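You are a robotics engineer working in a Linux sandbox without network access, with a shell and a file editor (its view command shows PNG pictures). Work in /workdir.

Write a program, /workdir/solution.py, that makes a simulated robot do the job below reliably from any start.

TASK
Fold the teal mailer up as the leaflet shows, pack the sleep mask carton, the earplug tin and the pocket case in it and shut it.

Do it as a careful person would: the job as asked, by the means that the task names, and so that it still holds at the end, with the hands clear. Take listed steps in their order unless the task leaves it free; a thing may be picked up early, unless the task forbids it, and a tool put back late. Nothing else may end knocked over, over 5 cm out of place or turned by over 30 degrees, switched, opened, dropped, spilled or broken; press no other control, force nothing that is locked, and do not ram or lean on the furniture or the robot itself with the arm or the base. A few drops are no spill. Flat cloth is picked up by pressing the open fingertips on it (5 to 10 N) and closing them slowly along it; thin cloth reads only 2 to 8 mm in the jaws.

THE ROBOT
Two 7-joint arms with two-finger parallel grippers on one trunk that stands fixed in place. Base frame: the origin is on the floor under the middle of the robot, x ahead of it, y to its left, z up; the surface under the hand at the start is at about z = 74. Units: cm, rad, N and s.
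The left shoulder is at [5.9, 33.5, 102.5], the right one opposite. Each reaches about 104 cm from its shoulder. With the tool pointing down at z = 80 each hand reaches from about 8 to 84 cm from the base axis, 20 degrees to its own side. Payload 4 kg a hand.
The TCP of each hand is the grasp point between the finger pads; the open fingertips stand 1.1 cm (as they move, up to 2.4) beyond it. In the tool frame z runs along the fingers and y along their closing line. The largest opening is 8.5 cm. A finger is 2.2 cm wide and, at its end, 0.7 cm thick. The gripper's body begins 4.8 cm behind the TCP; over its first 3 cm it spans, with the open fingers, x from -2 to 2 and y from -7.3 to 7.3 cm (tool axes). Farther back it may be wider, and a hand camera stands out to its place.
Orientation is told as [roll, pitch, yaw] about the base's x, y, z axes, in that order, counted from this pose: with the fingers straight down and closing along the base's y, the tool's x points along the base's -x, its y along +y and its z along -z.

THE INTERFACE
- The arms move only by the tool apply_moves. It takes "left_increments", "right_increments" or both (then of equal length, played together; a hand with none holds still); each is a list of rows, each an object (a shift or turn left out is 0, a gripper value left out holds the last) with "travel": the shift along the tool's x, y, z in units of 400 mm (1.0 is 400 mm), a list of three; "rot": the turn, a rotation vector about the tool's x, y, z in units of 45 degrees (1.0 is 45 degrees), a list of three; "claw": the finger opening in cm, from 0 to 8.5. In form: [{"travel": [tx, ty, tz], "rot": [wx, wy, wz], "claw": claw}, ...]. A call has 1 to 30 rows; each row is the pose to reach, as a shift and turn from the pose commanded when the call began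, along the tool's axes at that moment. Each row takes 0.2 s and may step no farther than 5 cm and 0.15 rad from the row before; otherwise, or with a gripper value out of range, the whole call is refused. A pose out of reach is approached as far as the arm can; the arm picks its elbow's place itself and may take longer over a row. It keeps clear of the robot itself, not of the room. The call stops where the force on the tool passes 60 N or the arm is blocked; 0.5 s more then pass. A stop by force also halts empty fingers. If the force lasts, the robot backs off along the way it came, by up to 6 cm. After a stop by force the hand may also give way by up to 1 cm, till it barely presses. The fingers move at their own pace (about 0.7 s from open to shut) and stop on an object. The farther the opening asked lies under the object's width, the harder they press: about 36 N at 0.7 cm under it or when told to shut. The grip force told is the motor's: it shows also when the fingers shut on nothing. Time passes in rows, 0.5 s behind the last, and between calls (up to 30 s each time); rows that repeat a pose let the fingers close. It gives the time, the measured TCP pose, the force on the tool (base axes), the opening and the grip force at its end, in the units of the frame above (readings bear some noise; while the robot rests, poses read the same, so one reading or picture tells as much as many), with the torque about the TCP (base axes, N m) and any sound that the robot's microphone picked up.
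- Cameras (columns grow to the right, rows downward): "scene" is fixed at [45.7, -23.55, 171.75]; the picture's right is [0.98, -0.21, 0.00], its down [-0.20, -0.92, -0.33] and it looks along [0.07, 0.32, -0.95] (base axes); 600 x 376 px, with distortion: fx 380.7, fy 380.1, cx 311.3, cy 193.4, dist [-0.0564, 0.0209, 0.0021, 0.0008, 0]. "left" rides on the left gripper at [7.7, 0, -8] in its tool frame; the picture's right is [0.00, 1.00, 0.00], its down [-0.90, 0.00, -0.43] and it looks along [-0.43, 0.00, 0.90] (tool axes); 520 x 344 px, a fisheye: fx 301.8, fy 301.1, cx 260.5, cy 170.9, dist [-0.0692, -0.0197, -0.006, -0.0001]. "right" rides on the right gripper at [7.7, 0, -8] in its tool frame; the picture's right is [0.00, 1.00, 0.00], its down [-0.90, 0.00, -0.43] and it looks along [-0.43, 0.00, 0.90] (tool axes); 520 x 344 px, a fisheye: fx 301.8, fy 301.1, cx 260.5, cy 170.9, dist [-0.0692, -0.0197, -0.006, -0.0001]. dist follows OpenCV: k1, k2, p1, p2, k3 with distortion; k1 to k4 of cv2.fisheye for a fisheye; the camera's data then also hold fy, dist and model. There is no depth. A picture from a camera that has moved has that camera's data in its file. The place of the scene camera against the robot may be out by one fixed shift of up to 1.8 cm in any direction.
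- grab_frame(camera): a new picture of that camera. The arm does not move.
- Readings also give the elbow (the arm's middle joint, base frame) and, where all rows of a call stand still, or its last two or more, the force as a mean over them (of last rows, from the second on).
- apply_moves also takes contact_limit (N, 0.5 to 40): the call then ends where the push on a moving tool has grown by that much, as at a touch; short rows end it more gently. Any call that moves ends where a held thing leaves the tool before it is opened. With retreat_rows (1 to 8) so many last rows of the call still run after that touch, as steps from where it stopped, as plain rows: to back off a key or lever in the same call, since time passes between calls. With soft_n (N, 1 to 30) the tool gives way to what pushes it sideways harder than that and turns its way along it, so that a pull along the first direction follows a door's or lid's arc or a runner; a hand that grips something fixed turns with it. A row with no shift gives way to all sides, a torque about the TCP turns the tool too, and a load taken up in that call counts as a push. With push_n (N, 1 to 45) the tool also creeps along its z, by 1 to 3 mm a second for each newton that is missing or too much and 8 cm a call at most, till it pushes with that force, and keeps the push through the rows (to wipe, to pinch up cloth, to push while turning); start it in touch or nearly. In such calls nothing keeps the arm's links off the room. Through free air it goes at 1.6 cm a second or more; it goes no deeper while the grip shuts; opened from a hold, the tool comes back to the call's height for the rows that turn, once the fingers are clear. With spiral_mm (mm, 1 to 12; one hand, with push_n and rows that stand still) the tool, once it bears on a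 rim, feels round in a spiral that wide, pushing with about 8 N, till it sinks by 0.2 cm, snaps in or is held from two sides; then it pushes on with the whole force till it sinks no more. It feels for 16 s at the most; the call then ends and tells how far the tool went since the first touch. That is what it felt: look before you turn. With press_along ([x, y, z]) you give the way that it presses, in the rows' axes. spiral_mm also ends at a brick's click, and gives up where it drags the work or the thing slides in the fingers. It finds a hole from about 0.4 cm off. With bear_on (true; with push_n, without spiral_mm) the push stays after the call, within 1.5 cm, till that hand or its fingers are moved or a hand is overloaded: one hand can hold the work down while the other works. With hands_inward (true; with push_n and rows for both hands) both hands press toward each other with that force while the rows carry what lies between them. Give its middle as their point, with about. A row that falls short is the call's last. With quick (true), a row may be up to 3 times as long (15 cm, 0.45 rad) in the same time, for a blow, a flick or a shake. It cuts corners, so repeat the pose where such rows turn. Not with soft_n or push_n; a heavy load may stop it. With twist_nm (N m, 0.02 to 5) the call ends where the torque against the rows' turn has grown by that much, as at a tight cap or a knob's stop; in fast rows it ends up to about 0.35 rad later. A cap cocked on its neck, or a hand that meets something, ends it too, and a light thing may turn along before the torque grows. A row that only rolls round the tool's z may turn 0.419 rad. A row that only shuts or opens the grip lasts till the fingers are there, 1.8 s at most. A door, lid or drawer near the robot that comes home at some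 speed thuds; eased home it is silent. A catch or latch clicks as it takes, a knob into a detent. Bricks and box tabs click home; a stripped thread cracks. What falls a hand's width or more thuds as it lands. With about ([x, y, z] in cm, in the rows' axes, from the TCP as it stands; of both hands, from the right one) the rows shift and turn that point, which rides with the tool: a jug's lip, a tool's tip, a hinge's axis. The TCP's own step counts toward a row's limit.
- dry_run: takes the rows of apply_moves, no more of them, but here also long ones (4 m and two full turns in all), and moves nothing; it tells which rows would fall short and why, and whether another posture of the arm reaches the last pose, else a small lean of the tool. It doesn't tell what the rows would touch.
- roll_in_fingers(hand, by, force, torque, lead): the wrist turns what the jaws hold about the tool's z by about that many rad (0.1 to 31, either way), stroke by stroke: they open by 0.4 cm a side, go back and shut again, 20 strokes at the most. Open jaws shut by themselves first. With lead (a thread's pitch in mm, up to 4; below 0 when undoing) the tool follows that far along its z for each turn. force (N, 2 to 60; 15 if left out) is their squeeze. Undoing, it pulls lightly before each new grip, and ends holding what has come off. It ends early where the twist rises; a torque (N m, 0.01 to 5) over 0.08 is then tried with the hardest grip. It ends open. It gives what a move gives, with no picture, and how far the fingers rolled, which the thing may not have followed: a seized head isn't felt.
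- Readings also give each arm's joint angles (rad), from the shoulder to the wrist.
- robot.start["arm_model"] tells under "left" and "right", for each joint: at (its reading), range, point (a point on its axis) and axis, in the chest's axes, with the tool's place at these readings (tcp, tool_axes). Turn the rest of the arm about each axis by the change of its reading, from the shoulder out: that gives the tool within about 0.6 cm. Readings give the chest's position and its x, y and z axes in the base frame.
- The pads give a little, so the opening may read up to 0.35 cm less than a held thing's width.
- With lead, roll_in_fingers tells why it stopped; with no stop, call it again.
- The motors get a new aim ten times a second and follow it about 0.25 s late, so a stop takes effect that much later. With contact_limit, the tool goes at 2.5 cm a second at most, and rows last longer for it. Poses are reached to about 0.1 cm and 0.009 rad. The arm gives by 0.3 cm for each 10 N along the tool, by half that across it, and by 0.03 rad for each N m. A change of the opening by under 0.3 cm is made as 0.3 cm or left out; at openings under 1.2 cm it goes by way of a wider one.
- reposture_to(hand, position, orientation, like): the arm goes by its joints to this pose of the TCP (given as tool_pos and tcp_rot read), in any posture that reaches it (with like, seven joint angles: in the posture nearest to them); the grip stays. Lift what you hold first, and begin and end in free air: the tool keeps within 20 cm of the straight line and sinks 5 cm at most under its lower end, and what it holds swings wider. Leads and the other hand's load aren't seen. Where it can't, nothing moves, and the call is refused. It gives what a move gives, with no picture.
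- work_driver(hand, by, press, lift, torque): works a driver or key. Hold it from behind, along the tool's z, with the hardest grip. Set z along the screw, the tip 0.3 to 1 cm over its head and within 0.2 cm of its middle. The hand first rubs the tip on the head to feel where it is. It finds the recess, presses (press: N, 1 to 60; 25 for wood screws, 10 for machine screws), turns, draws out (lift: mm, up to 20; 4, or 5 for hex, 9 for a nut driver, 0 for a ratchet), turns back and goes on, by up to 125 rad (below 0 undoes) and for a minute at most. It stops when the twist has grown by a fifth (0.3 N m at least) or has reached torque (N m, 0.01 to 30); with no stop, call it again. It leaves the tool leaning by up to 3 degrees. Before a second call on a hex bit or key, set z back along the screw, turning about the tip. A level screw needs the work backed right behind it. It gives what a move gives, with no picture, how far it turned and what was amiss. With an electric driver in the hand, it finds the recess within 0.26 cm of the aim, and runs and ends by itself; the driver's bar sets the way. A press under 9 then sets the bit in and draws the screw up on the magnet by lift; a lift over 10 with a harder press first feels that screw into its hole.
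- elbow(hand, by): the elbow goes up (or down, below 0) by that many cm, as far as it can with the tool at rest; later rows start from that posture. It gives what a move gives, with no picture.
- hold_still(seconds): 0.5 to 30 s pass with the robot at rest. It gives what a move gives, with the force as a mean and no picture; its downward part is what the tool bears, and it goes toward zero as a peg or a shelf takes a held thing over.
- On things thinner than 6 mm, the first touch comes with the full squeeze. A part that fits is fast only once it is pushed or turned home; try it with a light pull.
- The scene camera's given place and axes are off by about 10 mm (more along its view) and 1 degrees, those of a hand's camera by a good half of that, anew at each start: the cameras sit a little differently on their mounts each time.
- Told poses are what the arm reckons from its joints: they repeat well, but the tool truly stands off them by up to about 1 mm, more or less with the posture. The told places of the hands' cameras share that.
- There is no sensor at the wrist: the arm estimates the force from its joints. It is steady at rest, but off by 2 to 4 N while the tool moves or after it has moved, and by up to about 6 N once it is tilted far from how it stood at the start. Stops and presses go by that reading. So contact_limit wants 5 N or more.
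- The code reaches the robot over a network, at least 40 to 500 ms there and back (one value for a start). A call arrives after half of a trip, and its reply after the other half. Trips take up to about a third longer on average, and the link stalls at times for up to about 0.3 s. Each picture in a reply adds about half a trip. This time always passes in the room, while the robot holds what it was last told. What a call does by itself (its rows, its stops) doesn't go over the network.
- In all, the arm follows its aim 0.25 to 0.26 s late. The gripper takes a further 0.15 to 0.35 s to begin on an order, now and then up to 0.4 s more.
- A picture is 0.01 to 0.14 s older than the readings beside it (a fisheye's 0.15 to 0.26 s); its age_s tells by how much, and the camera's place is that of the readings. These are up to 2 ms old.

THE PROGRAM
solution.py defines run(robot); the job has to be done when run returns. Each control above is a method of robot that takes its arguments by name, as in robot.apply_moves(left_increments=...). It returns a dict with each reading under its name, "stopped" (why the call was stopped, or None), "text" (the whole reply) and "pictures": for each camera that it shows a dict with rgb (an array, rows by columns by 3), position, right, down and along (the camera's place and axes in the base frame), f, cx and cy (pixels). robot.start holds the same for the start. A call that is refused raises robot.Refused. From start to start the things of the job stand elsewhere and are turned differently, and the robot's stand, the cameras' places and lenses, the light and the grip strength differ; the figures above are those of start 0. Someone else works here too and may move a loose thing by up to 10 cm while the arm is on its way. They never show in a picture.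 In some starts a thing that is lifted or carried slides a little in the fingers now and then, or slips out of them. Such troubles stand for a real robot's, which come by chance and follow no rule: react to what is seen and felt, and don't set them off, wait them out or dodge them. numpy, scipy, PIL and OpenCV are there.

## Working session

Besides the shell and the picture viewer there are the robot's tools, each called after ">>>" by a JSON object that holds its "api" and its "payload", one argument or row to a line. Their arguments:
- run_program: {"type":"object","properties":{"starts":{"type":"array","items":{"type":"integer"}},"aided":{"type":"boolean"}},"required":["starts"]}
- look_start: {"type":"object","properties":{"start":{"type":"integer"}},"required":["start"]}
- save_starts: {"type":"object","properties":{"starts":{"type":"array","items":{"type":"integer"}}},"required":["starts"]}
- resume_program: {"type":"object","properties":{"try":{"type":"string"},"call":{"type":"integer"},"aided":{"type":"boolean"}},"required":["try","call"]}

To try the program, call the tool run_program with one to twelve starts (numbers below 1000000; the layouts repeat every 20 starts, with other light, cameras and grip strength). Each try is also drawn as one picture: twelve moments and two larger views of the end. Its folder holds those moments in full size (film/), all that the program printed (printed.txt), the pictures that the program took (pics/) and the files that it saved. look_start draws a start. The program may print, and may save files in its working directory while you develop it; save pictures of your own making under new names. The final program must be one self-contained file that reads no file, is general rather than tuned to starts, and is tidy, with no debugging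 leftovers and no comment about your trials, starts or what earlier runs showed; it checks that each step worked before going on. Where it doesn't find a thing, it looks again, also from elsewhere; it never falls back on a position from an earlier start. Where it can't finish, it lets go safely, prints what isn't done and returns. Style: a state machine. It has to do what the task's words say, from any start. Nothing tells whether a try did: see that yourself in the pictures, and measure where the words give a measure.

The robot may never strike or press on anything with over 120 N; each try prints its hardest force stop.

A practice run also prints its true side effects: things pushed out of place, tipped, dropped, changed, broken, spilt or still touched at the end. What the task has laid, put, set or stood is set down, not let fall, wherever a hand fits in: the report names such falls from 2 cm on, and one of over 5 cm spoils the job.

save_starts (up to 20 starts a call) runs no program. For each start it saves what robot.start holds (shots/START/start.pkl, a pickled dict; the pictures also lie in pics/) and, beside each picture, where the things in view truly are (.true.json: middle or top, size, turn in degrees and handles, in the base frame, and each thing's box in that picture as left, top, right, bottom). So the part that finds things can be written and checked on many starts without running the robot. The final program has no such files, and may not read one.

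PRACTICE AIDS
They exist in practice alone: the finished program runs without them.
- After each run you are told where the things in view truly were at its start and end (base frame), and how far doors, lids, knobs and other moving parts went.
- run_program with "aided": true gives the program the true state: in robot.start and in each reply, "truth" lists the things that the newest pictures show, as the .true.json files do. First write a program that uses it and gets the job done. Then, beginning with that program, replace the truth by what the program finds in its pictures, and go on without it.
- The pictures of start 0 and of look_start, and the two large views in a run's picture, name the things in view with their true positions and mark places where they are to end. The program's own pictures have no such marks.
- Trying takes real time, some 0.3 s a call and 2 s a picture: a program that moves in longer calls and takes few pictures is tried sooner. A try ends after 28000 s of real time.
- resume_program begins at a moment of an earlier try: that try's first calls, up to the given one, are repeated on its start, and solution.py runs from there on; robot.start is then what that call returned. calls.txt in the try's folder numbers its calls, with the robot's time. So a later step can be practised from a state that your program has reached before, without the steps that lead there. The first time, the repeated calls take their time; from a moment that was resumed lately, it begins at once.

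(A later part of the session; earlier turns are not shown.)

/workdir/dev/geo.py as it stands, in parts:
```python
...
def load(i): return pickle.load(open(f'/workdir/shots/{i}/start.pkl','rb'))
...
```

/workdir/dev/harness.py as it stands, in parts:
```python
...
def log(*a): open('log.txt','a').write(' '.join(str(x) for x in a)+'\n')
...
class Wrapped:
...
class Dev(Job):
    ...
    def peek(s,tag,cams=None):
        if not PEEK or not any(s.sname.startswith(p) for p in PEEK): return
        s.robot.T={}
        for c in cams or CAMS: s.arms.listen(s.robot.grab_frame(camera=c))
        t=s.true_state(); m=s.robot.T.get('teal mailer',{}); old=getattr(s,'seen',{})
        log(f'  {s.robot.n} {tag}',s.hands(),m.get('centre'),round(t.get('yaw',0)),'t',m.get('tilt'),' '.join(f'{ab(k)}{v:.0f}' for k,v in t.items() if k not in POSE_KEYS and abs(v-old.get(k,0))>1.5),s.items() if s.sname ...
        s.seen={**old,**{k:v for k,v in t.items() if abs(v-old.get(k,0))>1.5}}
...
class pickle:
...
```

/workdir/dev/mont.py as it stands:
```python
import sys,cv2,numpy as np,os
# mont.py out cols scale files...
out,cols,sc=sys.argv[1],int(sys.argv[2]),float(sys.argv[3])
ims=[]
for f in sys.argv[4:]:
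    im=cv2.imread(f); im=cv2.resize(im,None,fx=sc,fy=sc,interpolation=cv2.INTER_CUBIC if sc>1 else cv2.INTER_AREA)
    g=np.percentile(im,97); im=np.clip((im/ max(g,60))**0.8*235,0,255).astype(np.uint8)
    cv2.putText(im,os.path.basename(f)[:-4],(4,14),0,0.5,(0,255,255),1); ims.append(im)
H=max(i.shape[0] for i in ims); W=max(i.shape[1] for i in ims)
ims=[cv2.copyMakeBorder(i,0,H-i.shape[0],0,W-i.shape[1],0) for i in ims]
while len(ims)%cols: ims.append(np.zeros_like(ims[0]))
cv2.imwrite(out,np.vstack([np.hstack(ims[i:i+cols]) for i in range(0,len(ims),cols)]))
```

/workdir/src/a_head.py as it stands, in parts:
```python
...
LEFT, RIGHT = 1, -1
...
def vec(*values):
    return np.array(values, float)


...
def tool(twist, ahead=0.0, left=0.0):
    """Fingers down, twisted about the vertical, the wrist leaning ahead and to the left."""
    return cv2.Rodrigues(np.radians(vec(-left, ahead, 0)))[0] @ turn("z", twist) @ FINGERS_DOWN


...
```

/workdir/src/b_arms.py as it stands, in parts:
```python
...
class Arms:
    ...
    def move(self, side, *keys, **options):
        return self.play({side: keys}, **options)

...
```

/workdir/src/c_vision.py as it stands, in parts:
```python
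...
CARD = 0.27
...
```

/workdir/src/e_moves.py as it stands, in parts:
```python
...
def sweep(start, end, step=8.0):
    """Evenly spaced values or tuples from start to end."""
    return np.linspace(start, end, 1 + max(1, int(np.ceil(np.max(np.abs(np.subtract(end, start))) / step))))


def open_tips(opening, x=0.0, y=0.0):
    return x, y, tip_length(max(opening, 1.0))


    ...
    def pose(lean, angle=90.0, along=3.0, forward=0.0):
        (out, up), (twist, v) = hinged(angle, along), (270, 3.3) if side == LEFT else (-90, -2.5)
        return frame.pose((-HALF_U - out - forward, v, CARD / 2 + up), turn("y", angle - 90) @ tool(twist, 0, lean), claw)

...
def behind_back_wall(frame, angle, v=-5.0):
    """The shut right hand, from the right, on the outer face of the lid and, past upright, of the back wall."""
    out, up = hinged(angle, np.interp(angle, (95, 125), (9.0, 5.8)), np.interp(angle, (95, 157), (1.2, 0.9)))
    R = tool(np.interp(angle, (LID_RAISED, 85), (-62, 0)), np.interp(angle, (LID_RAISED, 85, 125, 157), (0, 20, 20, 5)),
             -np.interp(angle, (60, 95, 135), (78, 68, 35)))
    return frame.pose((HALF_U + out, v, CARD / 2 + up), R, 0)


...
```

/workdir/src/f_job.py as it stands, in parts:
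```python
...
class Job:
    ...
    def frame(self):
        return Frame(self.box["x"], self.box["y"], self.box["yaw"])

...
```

View /tmp/m.png

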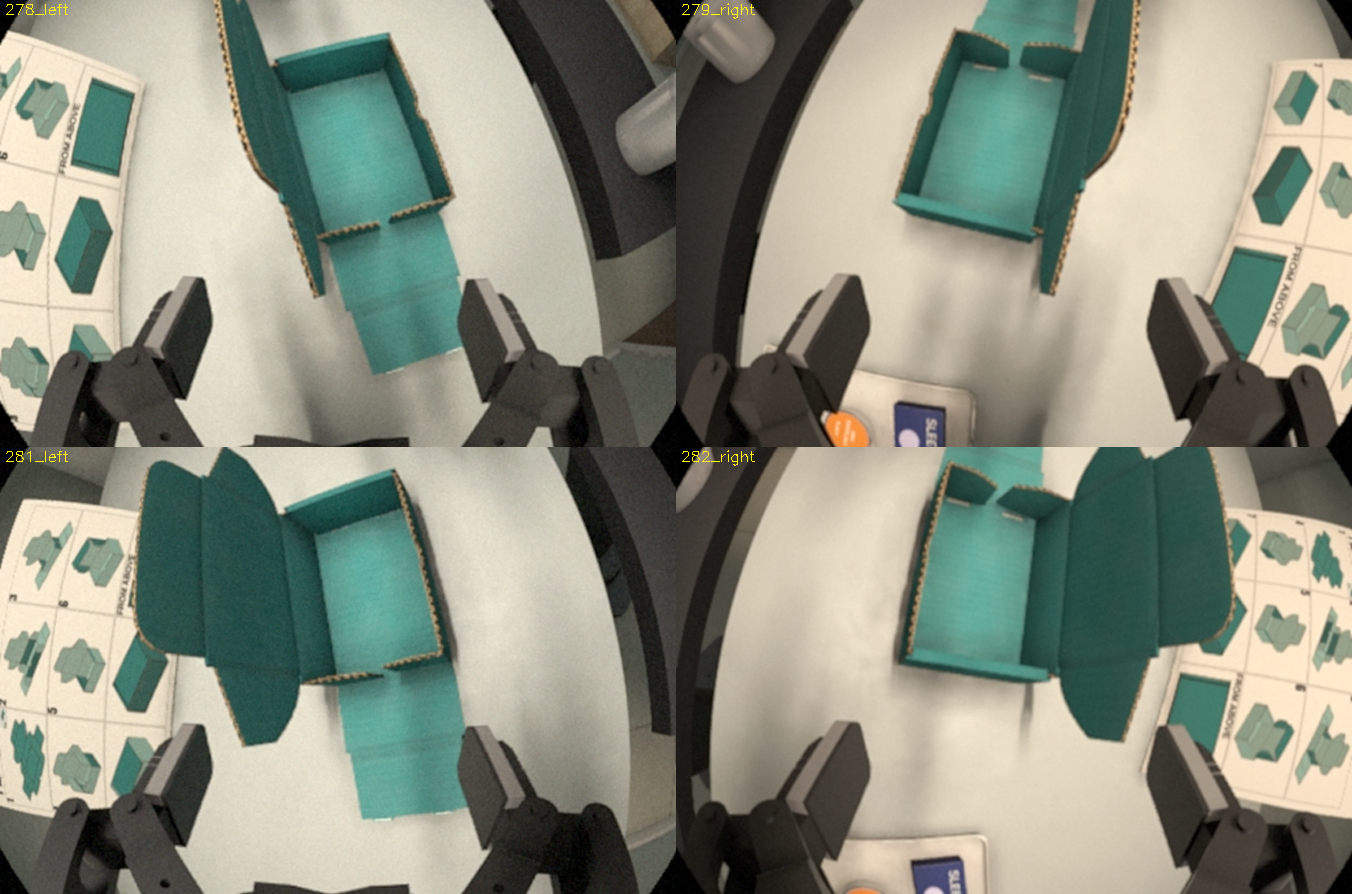

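```bash
cd /workdir && for d in runs/083_* runs/088_*; do echo -n "$(basename $d): "; grep -E "heard|== roll_side|== pack \('carton|== shut" $d/log.txt | sed -E "s/ *! //; s/try/t/; s/ t=[0-9]+//; s/== //; s/\['heard: //; s/'\]//" | tr '\n' ';' | cut -c1-260; echo; done; grep -h -A4 "== roll_side (-1,) try0" runs/088_*/log.txt | grep look | cut -c1-120
```

```text
083_start1: 178 roll_side (-1,) t0;215 click, click;227 roll_side (1,) t0;256 click, click;269 pack ('carton',) t0;401 shut_lid () t0;

083_start11: 210 roll_side (-1,) t0;248 click, click;261 roll_side (1,) t0;290 click, click;303 pack ('carton',) t0;407 shut_lid () t0;441 shut_lid () t1;479 shut_lid () t2;517 shut_lid () t3;555 shut_lid () t4;

083_start12: 178 roll_side (-1,) t0;213 click, click;224 roll_side (1,) t0;253 click, click;266 pack ('carton',) t0;386 shut_lid () t0;420 shut_lid () t1;458 shut_lid () t2;490 shut_lid () t3;522 shut_lid () t4;

083_start13: 178 roll_side (-1,) t0;228 click, click;240 roll_side (1,) t0;269 click, click;282 pack ('carton',) t0;402 shut_lid () t0;436 shut_lid () t1;474 shut_lid () t2;512 shut_lid () t3;550 shut_lid () t4;

083_start14: 202 roll_side (-1,) t0;236 click, click;248 roll_side (1,) t0;277 click, click;290 pack ('carton',) t0;392 shut_lid () t0;426 shut_lid () t1;465 shut_lid () t2;

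083_start3: 178 roll_side (-1,) t0;212 click, click', 'stopped in row 1 (right hand): the held thing left the tool; the commanded pose is now the measured one;225 roll_side (1,) t0;254 click, click;267 pack ('carton',) t0;387 shut_lid () t0;

083_start7: 178 roll_side (-1,) t0;213 click, click', 'stopped in row 1 (right hand): the held thing left the tool; the commanded pose is now the measured one;226 roll_side (1,) t0;252 click, click;263 pack ('carton',) t0;365 shut_lid () t0;399 shut_lid () t1;

083_start9: 
088_start106: 170 roll_side (-1,) t0;232 roll_side (-1,) t1;257 click, click;292 roll_side (-1,) t2;352 roll_side (-1,) t3;412 roll_side (-1,) t4;

088_start108: 178 roll_side (-1,) t0;212 click, click', 'stopped in row 1 (right hand): the held thing left the tool; the commanded pose is now the measured one;225 roll_side (1,) t0;254 click, click;267 pack ('carton',) t0;367 shut_lid () t0;

088_start109: 170 roll_side (-1,) t0;210 click, click;222 roll_side (1,) t0;251 click, click;264 pack ('carton',) t0;382 shut_lid () t0;

088_start110: 178 roll_side (-1,) t0;212 click, click;224 roll_side (1,) t0;249 click, click', 'stopped in row 1 (left hand): the held thing left the tool; the commanded pose is now the measured one;262 pack ('carton',) t0;389 shut_lid () t0;

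088_start111: 170 roll_side (-1,) t0;208 click, click;221 roll_side (1,) t0;247 click, click;258 pack ('carton',) t0;358 shut_lid () t0;

088_start113: 178 roll_side (-1,) t0;212 click, click;225 roll_side (1,) t0;250 click, click', 'stopped in row 1 (left hand): the held thing left the tool; the commanded pose is now the measured one;263 pack ('carton',) t0;381 shut_lid () t0;

088_start115: 178 roll_side (-1,) t0;212 click, click', 'stopped in row 1 (right hand): the held thing left the tool; the commanded pose is now the measured one;225 roll_side (1,) t0;254 click, click;267 pack ('carton',) t0;385 shut_lid () t0;

088_start116: 178 roll_side (-1,) t0;216 click, click;229 roll_side (1,) t0;253 click, click', 'stopped in row 1 (left hand): the held thing left the tool; the commanded pose is now the measured one;267 pack ('carton',) t0;367 shut_lid () t0;

088_start117: 178 roll_side (-1,) t0;213 click, click;224 roll_side (1,) t0;250 click, click;261 pack ('carton',) t0;388 shut_lid () t0;

088_start119: 
  179 look [45.1 26.7  0.3] err [-0.1 -0.   0.3] sup 0.74 BA 66/68
  187 look [45.3 16.9  0.4] err [ 0.1 -0.   0.4] sup 0.71 BA 63/64
  224 look [45.3 16.8  1.5] err [-0.  -0.2  0.5] sup 0.75 LI -3/-1 ro 91/90
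  179 look [45.1 22.   0.1] err [ 0.  -0.   0.1] sup 0.78 BA 65/66
  221 look [45.1 21.9  0.5] err [ 0.  -0.1  0.5] sup 0.79 LI -2/-1 ro 90/90
  187 look [46.9 27.6 -0.1] err [-0.1 -0.1 -0.1] sup 0.76 BA 63/65
  223 look [46.7 27.8  1. ] err [-0.2 -0.  -0. ] sup 0.75 LI -2/-1 ro 89/90
  179 look [47.  14.   0.1] err [-0.1  0.1  0.1] sup 0.76 BA 65/66
  220 look [46.7 14.   0.4] err [-0.3  0.1 -0.6] sup 0.73 LI -2/-1 ro 90/90
  187 look [45.1 20.5  0.1] err [-0.  -0.   0.1] sup 0.76 BA 65/66
  224 look [45.  20.5  1.4] err [-0.1  0.  -0.6] sup 0.79 LI -3/-1 ro 90/90
  187 look [45.3 19.5  0.3] err [-0.1  0.   0.3] sup 0.72 BA 65/65
  224 look [45.1 19.6  0.2] err [-0.2  0.   0.2] sup 0.77 LI -2/-1 ro 89/90
  187 look [45.  14.   0.3] err [-0.1  0.1  0.3] sup 0.74 BA 64/65
  228 look [45.1 14.2  2.4] err [-0.1  0.1  0.4] sup 0.79 LI -2/-1 ro 90/90
  187 look [45.  20.2  0.5] err [0.  0.1 0.5] sup 0.77 BA 64/64
  223 look [45.  20.3  1.6] err [-0.1  0.1 -0.4] sup 0.75 LI -1/-1 ro 88/90
```

```bash
cd /workdir && cat dev/mock.py; cat dev/mock_things.py | head -30
```

```text
import sys,os,json,glob
import warnings; warnings.simplefilter("ignore")
sys.path.insert(0,'/workdir/dev')
from kin import ARM,track
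G=[0.0,0.0]
src=''.join(open(f).read() for f in sorted(glob.glob('/workdir/src/[a-f]_*.py')))
exec(compile(src,'src','exec'))
def segd(a,b,c,d):
    t=np.linspace(0,1,6)[:,None]; return np.linalg.norm((a+(b-a)*t)[:,None]-(c+(d-c)*t)[None],axis=2).min()
class Mock:
    class Refused(Exception): pass
    def __init__(s):
        s.P={h:Arms.HOME[h][:2] for h in HAND}; s.o={1:8.5,-1:8.5}; s.t=0; s.n=0; s.trace=[]; s.q={}; s.state=''
        for h in HAND: s.q[h]=ARM[HAND[h]].ik(*s.P[h],Arms.POSTURE[h])[0]
        s.start=s.reply()
    def reply(s):
        r=dict(stopped=None,text='heard: click',clock=s.t); s.n+=1
        for h,n in HAND.items():
            r[n+'_tool_pos']=list(s.P[h][0]); r[n+'_tcp_rot']=list(Rotation.from_matrix(s.P[h][1]@FINGERS_DOWN).as_euler('xyz')); r[n+'_opening']=max(s.o[h],0.9 if s.state.startswith('roll') and h==int(s.state[9:]) else THINGS[s.state[4:]].grip if s.state.startswith('pack') and (abs(s.o[h]-THINGS[s.state[4:]].grip+0.8)<1e-6 and h==-1) else 0.27); r[n+'_force']=[0,0,15]
            r[n+'_elbow']=ARM[n].fk(s.q[h])[2][3]
        return r
    def apply_moves(s,**kw):
        n=0; base=dict(s.P)
        for i in range(30):
            err={1:0,-1:0}
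            for h,nm in HAND.items():
                rows=kw.get(nm+'_increments')
                if not rows or i>=len(rows): continue
                assert len(rows)<=30; r=rows[i]; p,R=base[h]; n=i+1
                q=p+R@np.array(r['travel'])*40; Q=R@Rotation.from_rotvec(np.array(r['rot'])*np.pi/4).as_matrix()
                assert np.linalg.norm(q-s.P[h][0])<=5 and Rotation.from_matrix(s.P[h][1].T@Q).magnitude()<=0.15,(q-s.P[h][0],Rotation.from_matrix(s.P[h][1].T@Q).magnitude())
                s.P[h]=(q,Q); s.o[h]=r.get('claw',s.o[h])
                s.q[h],err[h],_=track(ARM[nm],q,Q,s.q[h],*G)
            if n==i+1: s.trace.append((s.state,dict(s.P),dict(s.q),err,s.n))
        s.t+=0.2*n+0.7; return s.reply()
    def reposture_to(s,hand,position,orientation,like):
        h=1 if hand=='left' else -1; R=Rotation.from_euler('xyz',orientation).as_matrix()@FINGERS_DOWN
        s.P[h]=(np.array(position),R); s.q[h]=ARM[hand].ik(*s.P[h],like)[0]; return s.reply()
    def hold_still(s,seconds): s.t+=seconds; return s.reply()
class M(Job):
    def shoot(s,side): return None
    def measure(s,*a,**k): pass
    def peek(s,*a): pass
    def step(s,st,a,b): s.robot.state=st+''.join(map(str,a)); return super().step(st,a,b)
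    def verify(s,*a,**k): pass
def layout(n):
    T={}
    for f in glob.glob(f'/workdir/shots/{n}/pics/*.true.json'):
        d=json.load(open(f)); d=d if isinstance(d,list) else d.get('things',d)
        T.update({t['name']:t for t in d})
    return T
def one(arg):
    n,edge=arg; T=layout(n); m=T['teal mailer']
    r=Mock(); j=M(r); j.box.update(x=m['centre'][0],y=m['centre'][1],yaw=wrap(m['yaw']+90)); j.edge=edge or float(np.clip(m['centre'][0]-16,19,32))
    t=T.get('order tray') or T['earplug tin']; F=Frame(*t['centre'][:2],t['yaw']+(0 if 'order tray' in T else 10))
    j.tray=F.world([(7*a,12*b,0) for k in np.linspace(-1,1,25) for a,b in ((k,1),(k,-1),(1,k),(-1,k))])[:,:2]
    if os.path.exists('/workdir/dev/mock_things.py'): exec(open('/workdir/dev/mock_things.py').read(),globals(),locals())
    j.state=2; j.run(); W={}
    if len(sys.argv)>2:
        np.set_printoptions(precision=1,suppress=True,linewidth=200); last=None
        for i,(st,P,q,err,k) in enumerate(r.trace):
            if st==sys.argv[2] and (i+1==len(r.trace) or r.trace[i+1][4]!=k): print(k,P[1][0],ARM['left'].fk(q[1])[2][3],q[1],round(err[1],1),'|',P[-1][0],ARM['right'].fk(q[-1])[2][3])
    for st,P,q,err,k in r.trace:
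        J={h:np.vstack([ARM[HAND[h]].fk(q[h])[2],P[h][0]-6*P[h][1][:,2]]) for h in HAND}
        links={h:[(J[h][a],J[h][b]) for a,b in ((1,3),(3,5),(5,7))] for h in HAND}
        d=[segd(*a,*b) for a in links[1] for b in links[-1]]
        W.setdefault(st,[]).append([err[1],err[-1],max(J[1][3][1],J[1][5][1]),min(d[:-1]),d[-1],q[1][3],q[-1][3],k])
    out=f'{n} e{j.edge:.0f} end({j.box["x"]:.0f},{j.box["y"]:.0f}) t{r.t:.0f}:'
    for st,a in W.items():
        a=np.array(a); f=[]
        if a[:,0].max()>0.1: f.append(f'Lerr{a[:,0].max():.1f}@{a[a[:,0].argmax(),7]-a[0,7]:.0f}')
        if a[:,1].max()>0.1: f.append(f'Rerr{a[:,1].max():.1f}@{a[a[:,1].argmax(),7]-a[0,7]:.0f}')
        if a[:,2].max()>59: f.append(f'y{a[:,2].max():.0f}@{a[a[:,2].argmax(),7]-a[0,7]:.0f}')
        if a[:,3].min()<15: f.append(f'arms{a[:,3].min():.0f}@{a[a[:,3].argmin(),7]-a[0,7]:.0f}')
        if a[:,5].max()>2.47: f.append(f'Lq4={a[:,5].max():.2f}')
        if f: out+=f' [{st} '+' '.join(f)+']'
    return out
if __name__=='__main__':
    from multiprocessing import Pool
    ns=eval(sys.argv[1]) if len(sys.argv)>1 else range(20)
    E={0:32,1:22,2:22,3:32,4:22,5:27,6:19,8:22,9:27}
    with Pool(os.cpu_count()) as p:
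        for o in p.imap(one,[(n,E.get(n)) for n in ns]): print(o,flush=True)

NM={'carton':'sleep mask carton','tin':'earplug tin','case':'pocket case'}
j.places={k:Place(*T[v]['centre'][:2],T[v]['yaw'],2.2) for k,v in NM.items() if v in T}
if len(j.places)<3: print(n,'missing',j.places.keys())
for k in NM: j.places.setdefault(k,Place(*t['centre'][:2],0,2.2))
globals()['find_thing']=(lambda j: lambda pics,name,near,within,*a,**k: j.places[name] if within>3 else None)(j)
j.check_held=lambda *a:None; j.note_inside=lambda *a:None
```

```bash
cd /workdir && cat > tmp/x119.py <<'EOF'
def run(robot):
    job=Dev(Wrapped(robot)); c=pickle.load(open('/workdir/runs/088_start119/ckpt0088.pkl','rb'))
    job.__dict__.update(c['job']); job.sname='raise_back'; arms,frame=job.arms,job.frame
    R=tool(270,-8,20); low=vec(-0.2,1,CARD+1.1*abs(R[2,0])+0.45*abs(R[2,1]))
    arms.base[LEFT]=arms.goal[LEFT]=frame.pose(low+(0,0,-0.8),R,None,open_tips(0))
    arms.base[RIGHT]=arms.goal[RIGHT]=behind_back_wall(frame,47)
    try:
        job.peek('start')
        for a in sweep(47,97)[1:]:
            arms.move(RIGHT,behind_back_wall(frame,a)); job.peek(f'a{a:.0f}')
    except Trouble as e:
        log(e); job.peek('stop')
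EOF
dev/mk "PEEK=['raise_back']; STOP='crease_back_wall'; TRUTH=False; HALT=True; CAMS=('scene','right')" tmp/x119.py
```

```text
(no output)
```

>>> {"api": "resume_program", "payload": {
  "try": "088_start119",
  "call": 102,
  "aided": true
}}

```text
start 119: the program ran to its end; ended at 260 s after 23 calls; force stops 0; side effects: order box is still touched; order box lid is still touched; order box front is still touched; picture: runs/090_start119/film.png
truly, at the start (base frame, cm): teal mailer middle [42.0, 17.9, 74.1], turned -117.0 degrees; sleep mask carton middle [52.5, -22.4, 75.3], turned -110.0 degrees; teal mailer inside top [42.4, 17.7, 74.3], turned -117.0 degrees; earplug tin middle [45.5, -19.6, 75.3], turned -122.0 degrees; pocket case middle [38.9, -17.4, 75.3], turned -106.0 degrees; teal mailer back wall middle [49.9, 14.0, 74.1], turned to -0.0 degrees (shut 90.0, open 0.0); teal mailer left back ear middle [54.7, 23.8, 74.1], turned to 0.0 degrees (shut 90.0, open 0.0); teal mailer lid middle [57.6, 10.1, 74.1], turned to -0.0 degrees (shut 90.0, open 0.0); teal mailer left lid wing middle [62.1, 19.0, 74.1], turned to 0.0 degrees (shut 90.0, open 0.0); teal mailer left outer wall middle [47.4, 28.6, 74.1], turned to -0.0 degrees (shut 90.0, open 0.0); teal mailer left wall top middle [49.0, 31.7, 74.1], turned to 0.0 degrees (shut 90.0, open 0.0); teal mailer right back ear middle [44.8, 4.2, 74.1], turned to 0.0 degrees (shut 90.0, open 0.0); teal mailer right lid wing middle [53.1, 1.1, 74.1], turned to 0.0 degrees (shut 90.0, open 0.0); order tray middle [46.0, -19.8, 74.5], turned -112.0 degrees; teal mailer left inner wall middle [50.5, 34.8, 74.1], turned to 0.0 degrees (shut 90.0, open 0.0); teal mailer tuck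 flap middle [65.0, 6.3, 74.1], turned to -0.0 degrees (shut 90.0, open 0.0)
truly, at the end (base frame, cm): teal mailer middle [36.5, 14.2, 74.1], turned -91.0 degrees; sleep mask carton middle [52.5, -22.4, 75.3], turned -110.0 degrees; teal mailer inside top [36.9, 14.2, 74.3], turned -91.0 degrees; earplug tin middle [45.5, -19.6, 75.3], turned -122.0 degrees; pocket case middle [38.9, -17.4, 75.3], turned -106.0 degrees; teal mailer right lid wing middle [41.8, 4.1, 86.0], turned to 1.3 degrees (shut 90.0, open 0.0); teal mailer back wall middle [42.2, 14.1, 77.3], turned to 89.7 degrees (shut 90.0, open 0.0); teal mailer front wall middle [30.8, 14.3, 77.3], turned to 88.2 degrees (shut 90.0, open 0.0); teal mailer lid middle [42.0, 14.1, 85.9], turned to 2.7 degrees (shut 90.0, open 0.0); teal mailer right back ear middle [41.7, 3.1, 77.2], turned to 7.5 degrees (shut 90.0, open 0.0); teal mailer left outer wall middle [36.7, 26.2, 74.2], turned to 0.5 degrees (shut 90.0, open 0.0); teal mailer left back ear middle [42.5, 25.1, 77.2], turned to -1.4 degrees (shut 90.0, open 0.0); teal mailer left front ear middle [29.9, 25.1, 77.1], turned to -24.6 degrees (shut 90.0, open 0.0); teal mailer tuck flap middle [41.6, 14.1, 94.2], turned to -0.0 degrees (shut 90.0, open 0.0); teal mailer left lid wing middle [42.1, 24.1, 86.0], turned to 0.1 degrees (shut 90.0, open 0.0); teal mailer right outer wall middle [36.3, 2.2, 74.2], turned to 0.4 degrees (shut 90.0, open 0.0)
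truly, parts that move: teal mailer back wall turns from 90 (shut) to 0 (open) degrees: -0 at the start, -0 to 89.7 on the way, 89.7 at the end; teal mailer left back ear turns from 90 (shut) to 0 (open) degrees: 0 at the start, -1.8 to 0.1 on the way, -1.4 at the end; teal mailer lid turns from 90 (shut) to 0 (open) degrees: -0 at the start, -0 to 2.7 on the way, 2.7 at the end; teal mailer left lid wing turns from 90 (shut) to 0 (open) degrees: 0 at the start, 0 to 0.1 on the way, 0.1 at the end; teal mailer left outer wall turns from 90 (shut) to 0 (open) degrees: -0 at the start, -0 to 6 on the way, 0.5 at the end; teal mailer left wall top turns from 90 (shut) to 0 (open) degrees: 0 at the start, 0 to 0.8 on the way, 0.7 at the end; teal mailer right back ear turns from 90 (shut) to 0 (open) degrees: 0 at the start, -12.5 to 18.5 on the way, 7.5 at the end; teal mailer right lid wing turns from 90 (shut) to 0 (open) degrees: 0 at the start, 0 to 12.9 on the way, 1.3 at the end
```

```bash
cd /workdir && cat runs/090_start119/log.txt | cut -c1-300; python3 dev/mont.py /tmp/m.png 2 1.25 $(ls runs/090_start119/pics/*.png | head -8)
```

```text
  2 start |l[0.2 1.1 0.8] F[ 3.  2. 20.] o0.00 |r[12.7 -5.   6. ] F[-1. -5. -6.] o0.00 [37.1, 14.3, 74.4] 1 t 2 rw13 FR89 rbe18 BA49 lo3 lfe-25 
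  5 a54 |l[0.2 1.1 0.8] F[ 3.  2. 20.] o0.00 |r[11.9 -4.9  6.8] F[ 1. -4. -9.] o0.00 [37.1, 14.3, 74.4] 1 t 2 rbe8 BA55 LI2 
  8 a61 |l[0.2 1.1 0.8] F[ 1.  3. 20.] o0.00 |r[11.1 -5.   7.5] F[ 1. -3. -7.] o0.00 [37.0, 14.3, 74.4] 1 t 2 rw9 BA60 
  11 a68 |l[0.2 1.1 0.8] F[ 1.  3. 21.] o0.00 |r[10.2 -5.   8.1] F[ 1. -2. -7.] o0.00 [37.0, 14.3, 74.5] 1 t 2 rw6 BA66 lbe-2 
  14 a76 |l[-0.1  1.   0.6] F[-0.  3. 17.] o0.00 |r[ 9.2 -5.   8.8] F[ 4. -2.  0.] o0.00 [36.6, 14.2, 74.1] 0 t 0 rw1 BA71 lo1 
  17 a83 |l[-0.1  1.   0.6] F[-1.  3. 17.] o0.00 |r[ 8.1 -5.   9. ] F[ 4. -2. -1.] o0.00 [36.6, 14.2, 74.1] 0 t 0 BA77 
  20 a90 |l[-0.1  1.   0.6] F[-1.  3. 16.] o0.00 |r[ 6.9 -5.   9.2] F[ 4. -2. -2.] o0.00 [36.6, 14.2, 74.1] 0 t 0 BA84 
  23 a97 |l[-0.2  1.   0.6] F[-3.  2. 17.] o0.00 |r[ 6.  -5.   9.3] F[ 5. -2.  0.] o0.00 [36.5, 14.2, 74.1] -1 t 0 BA90 
```

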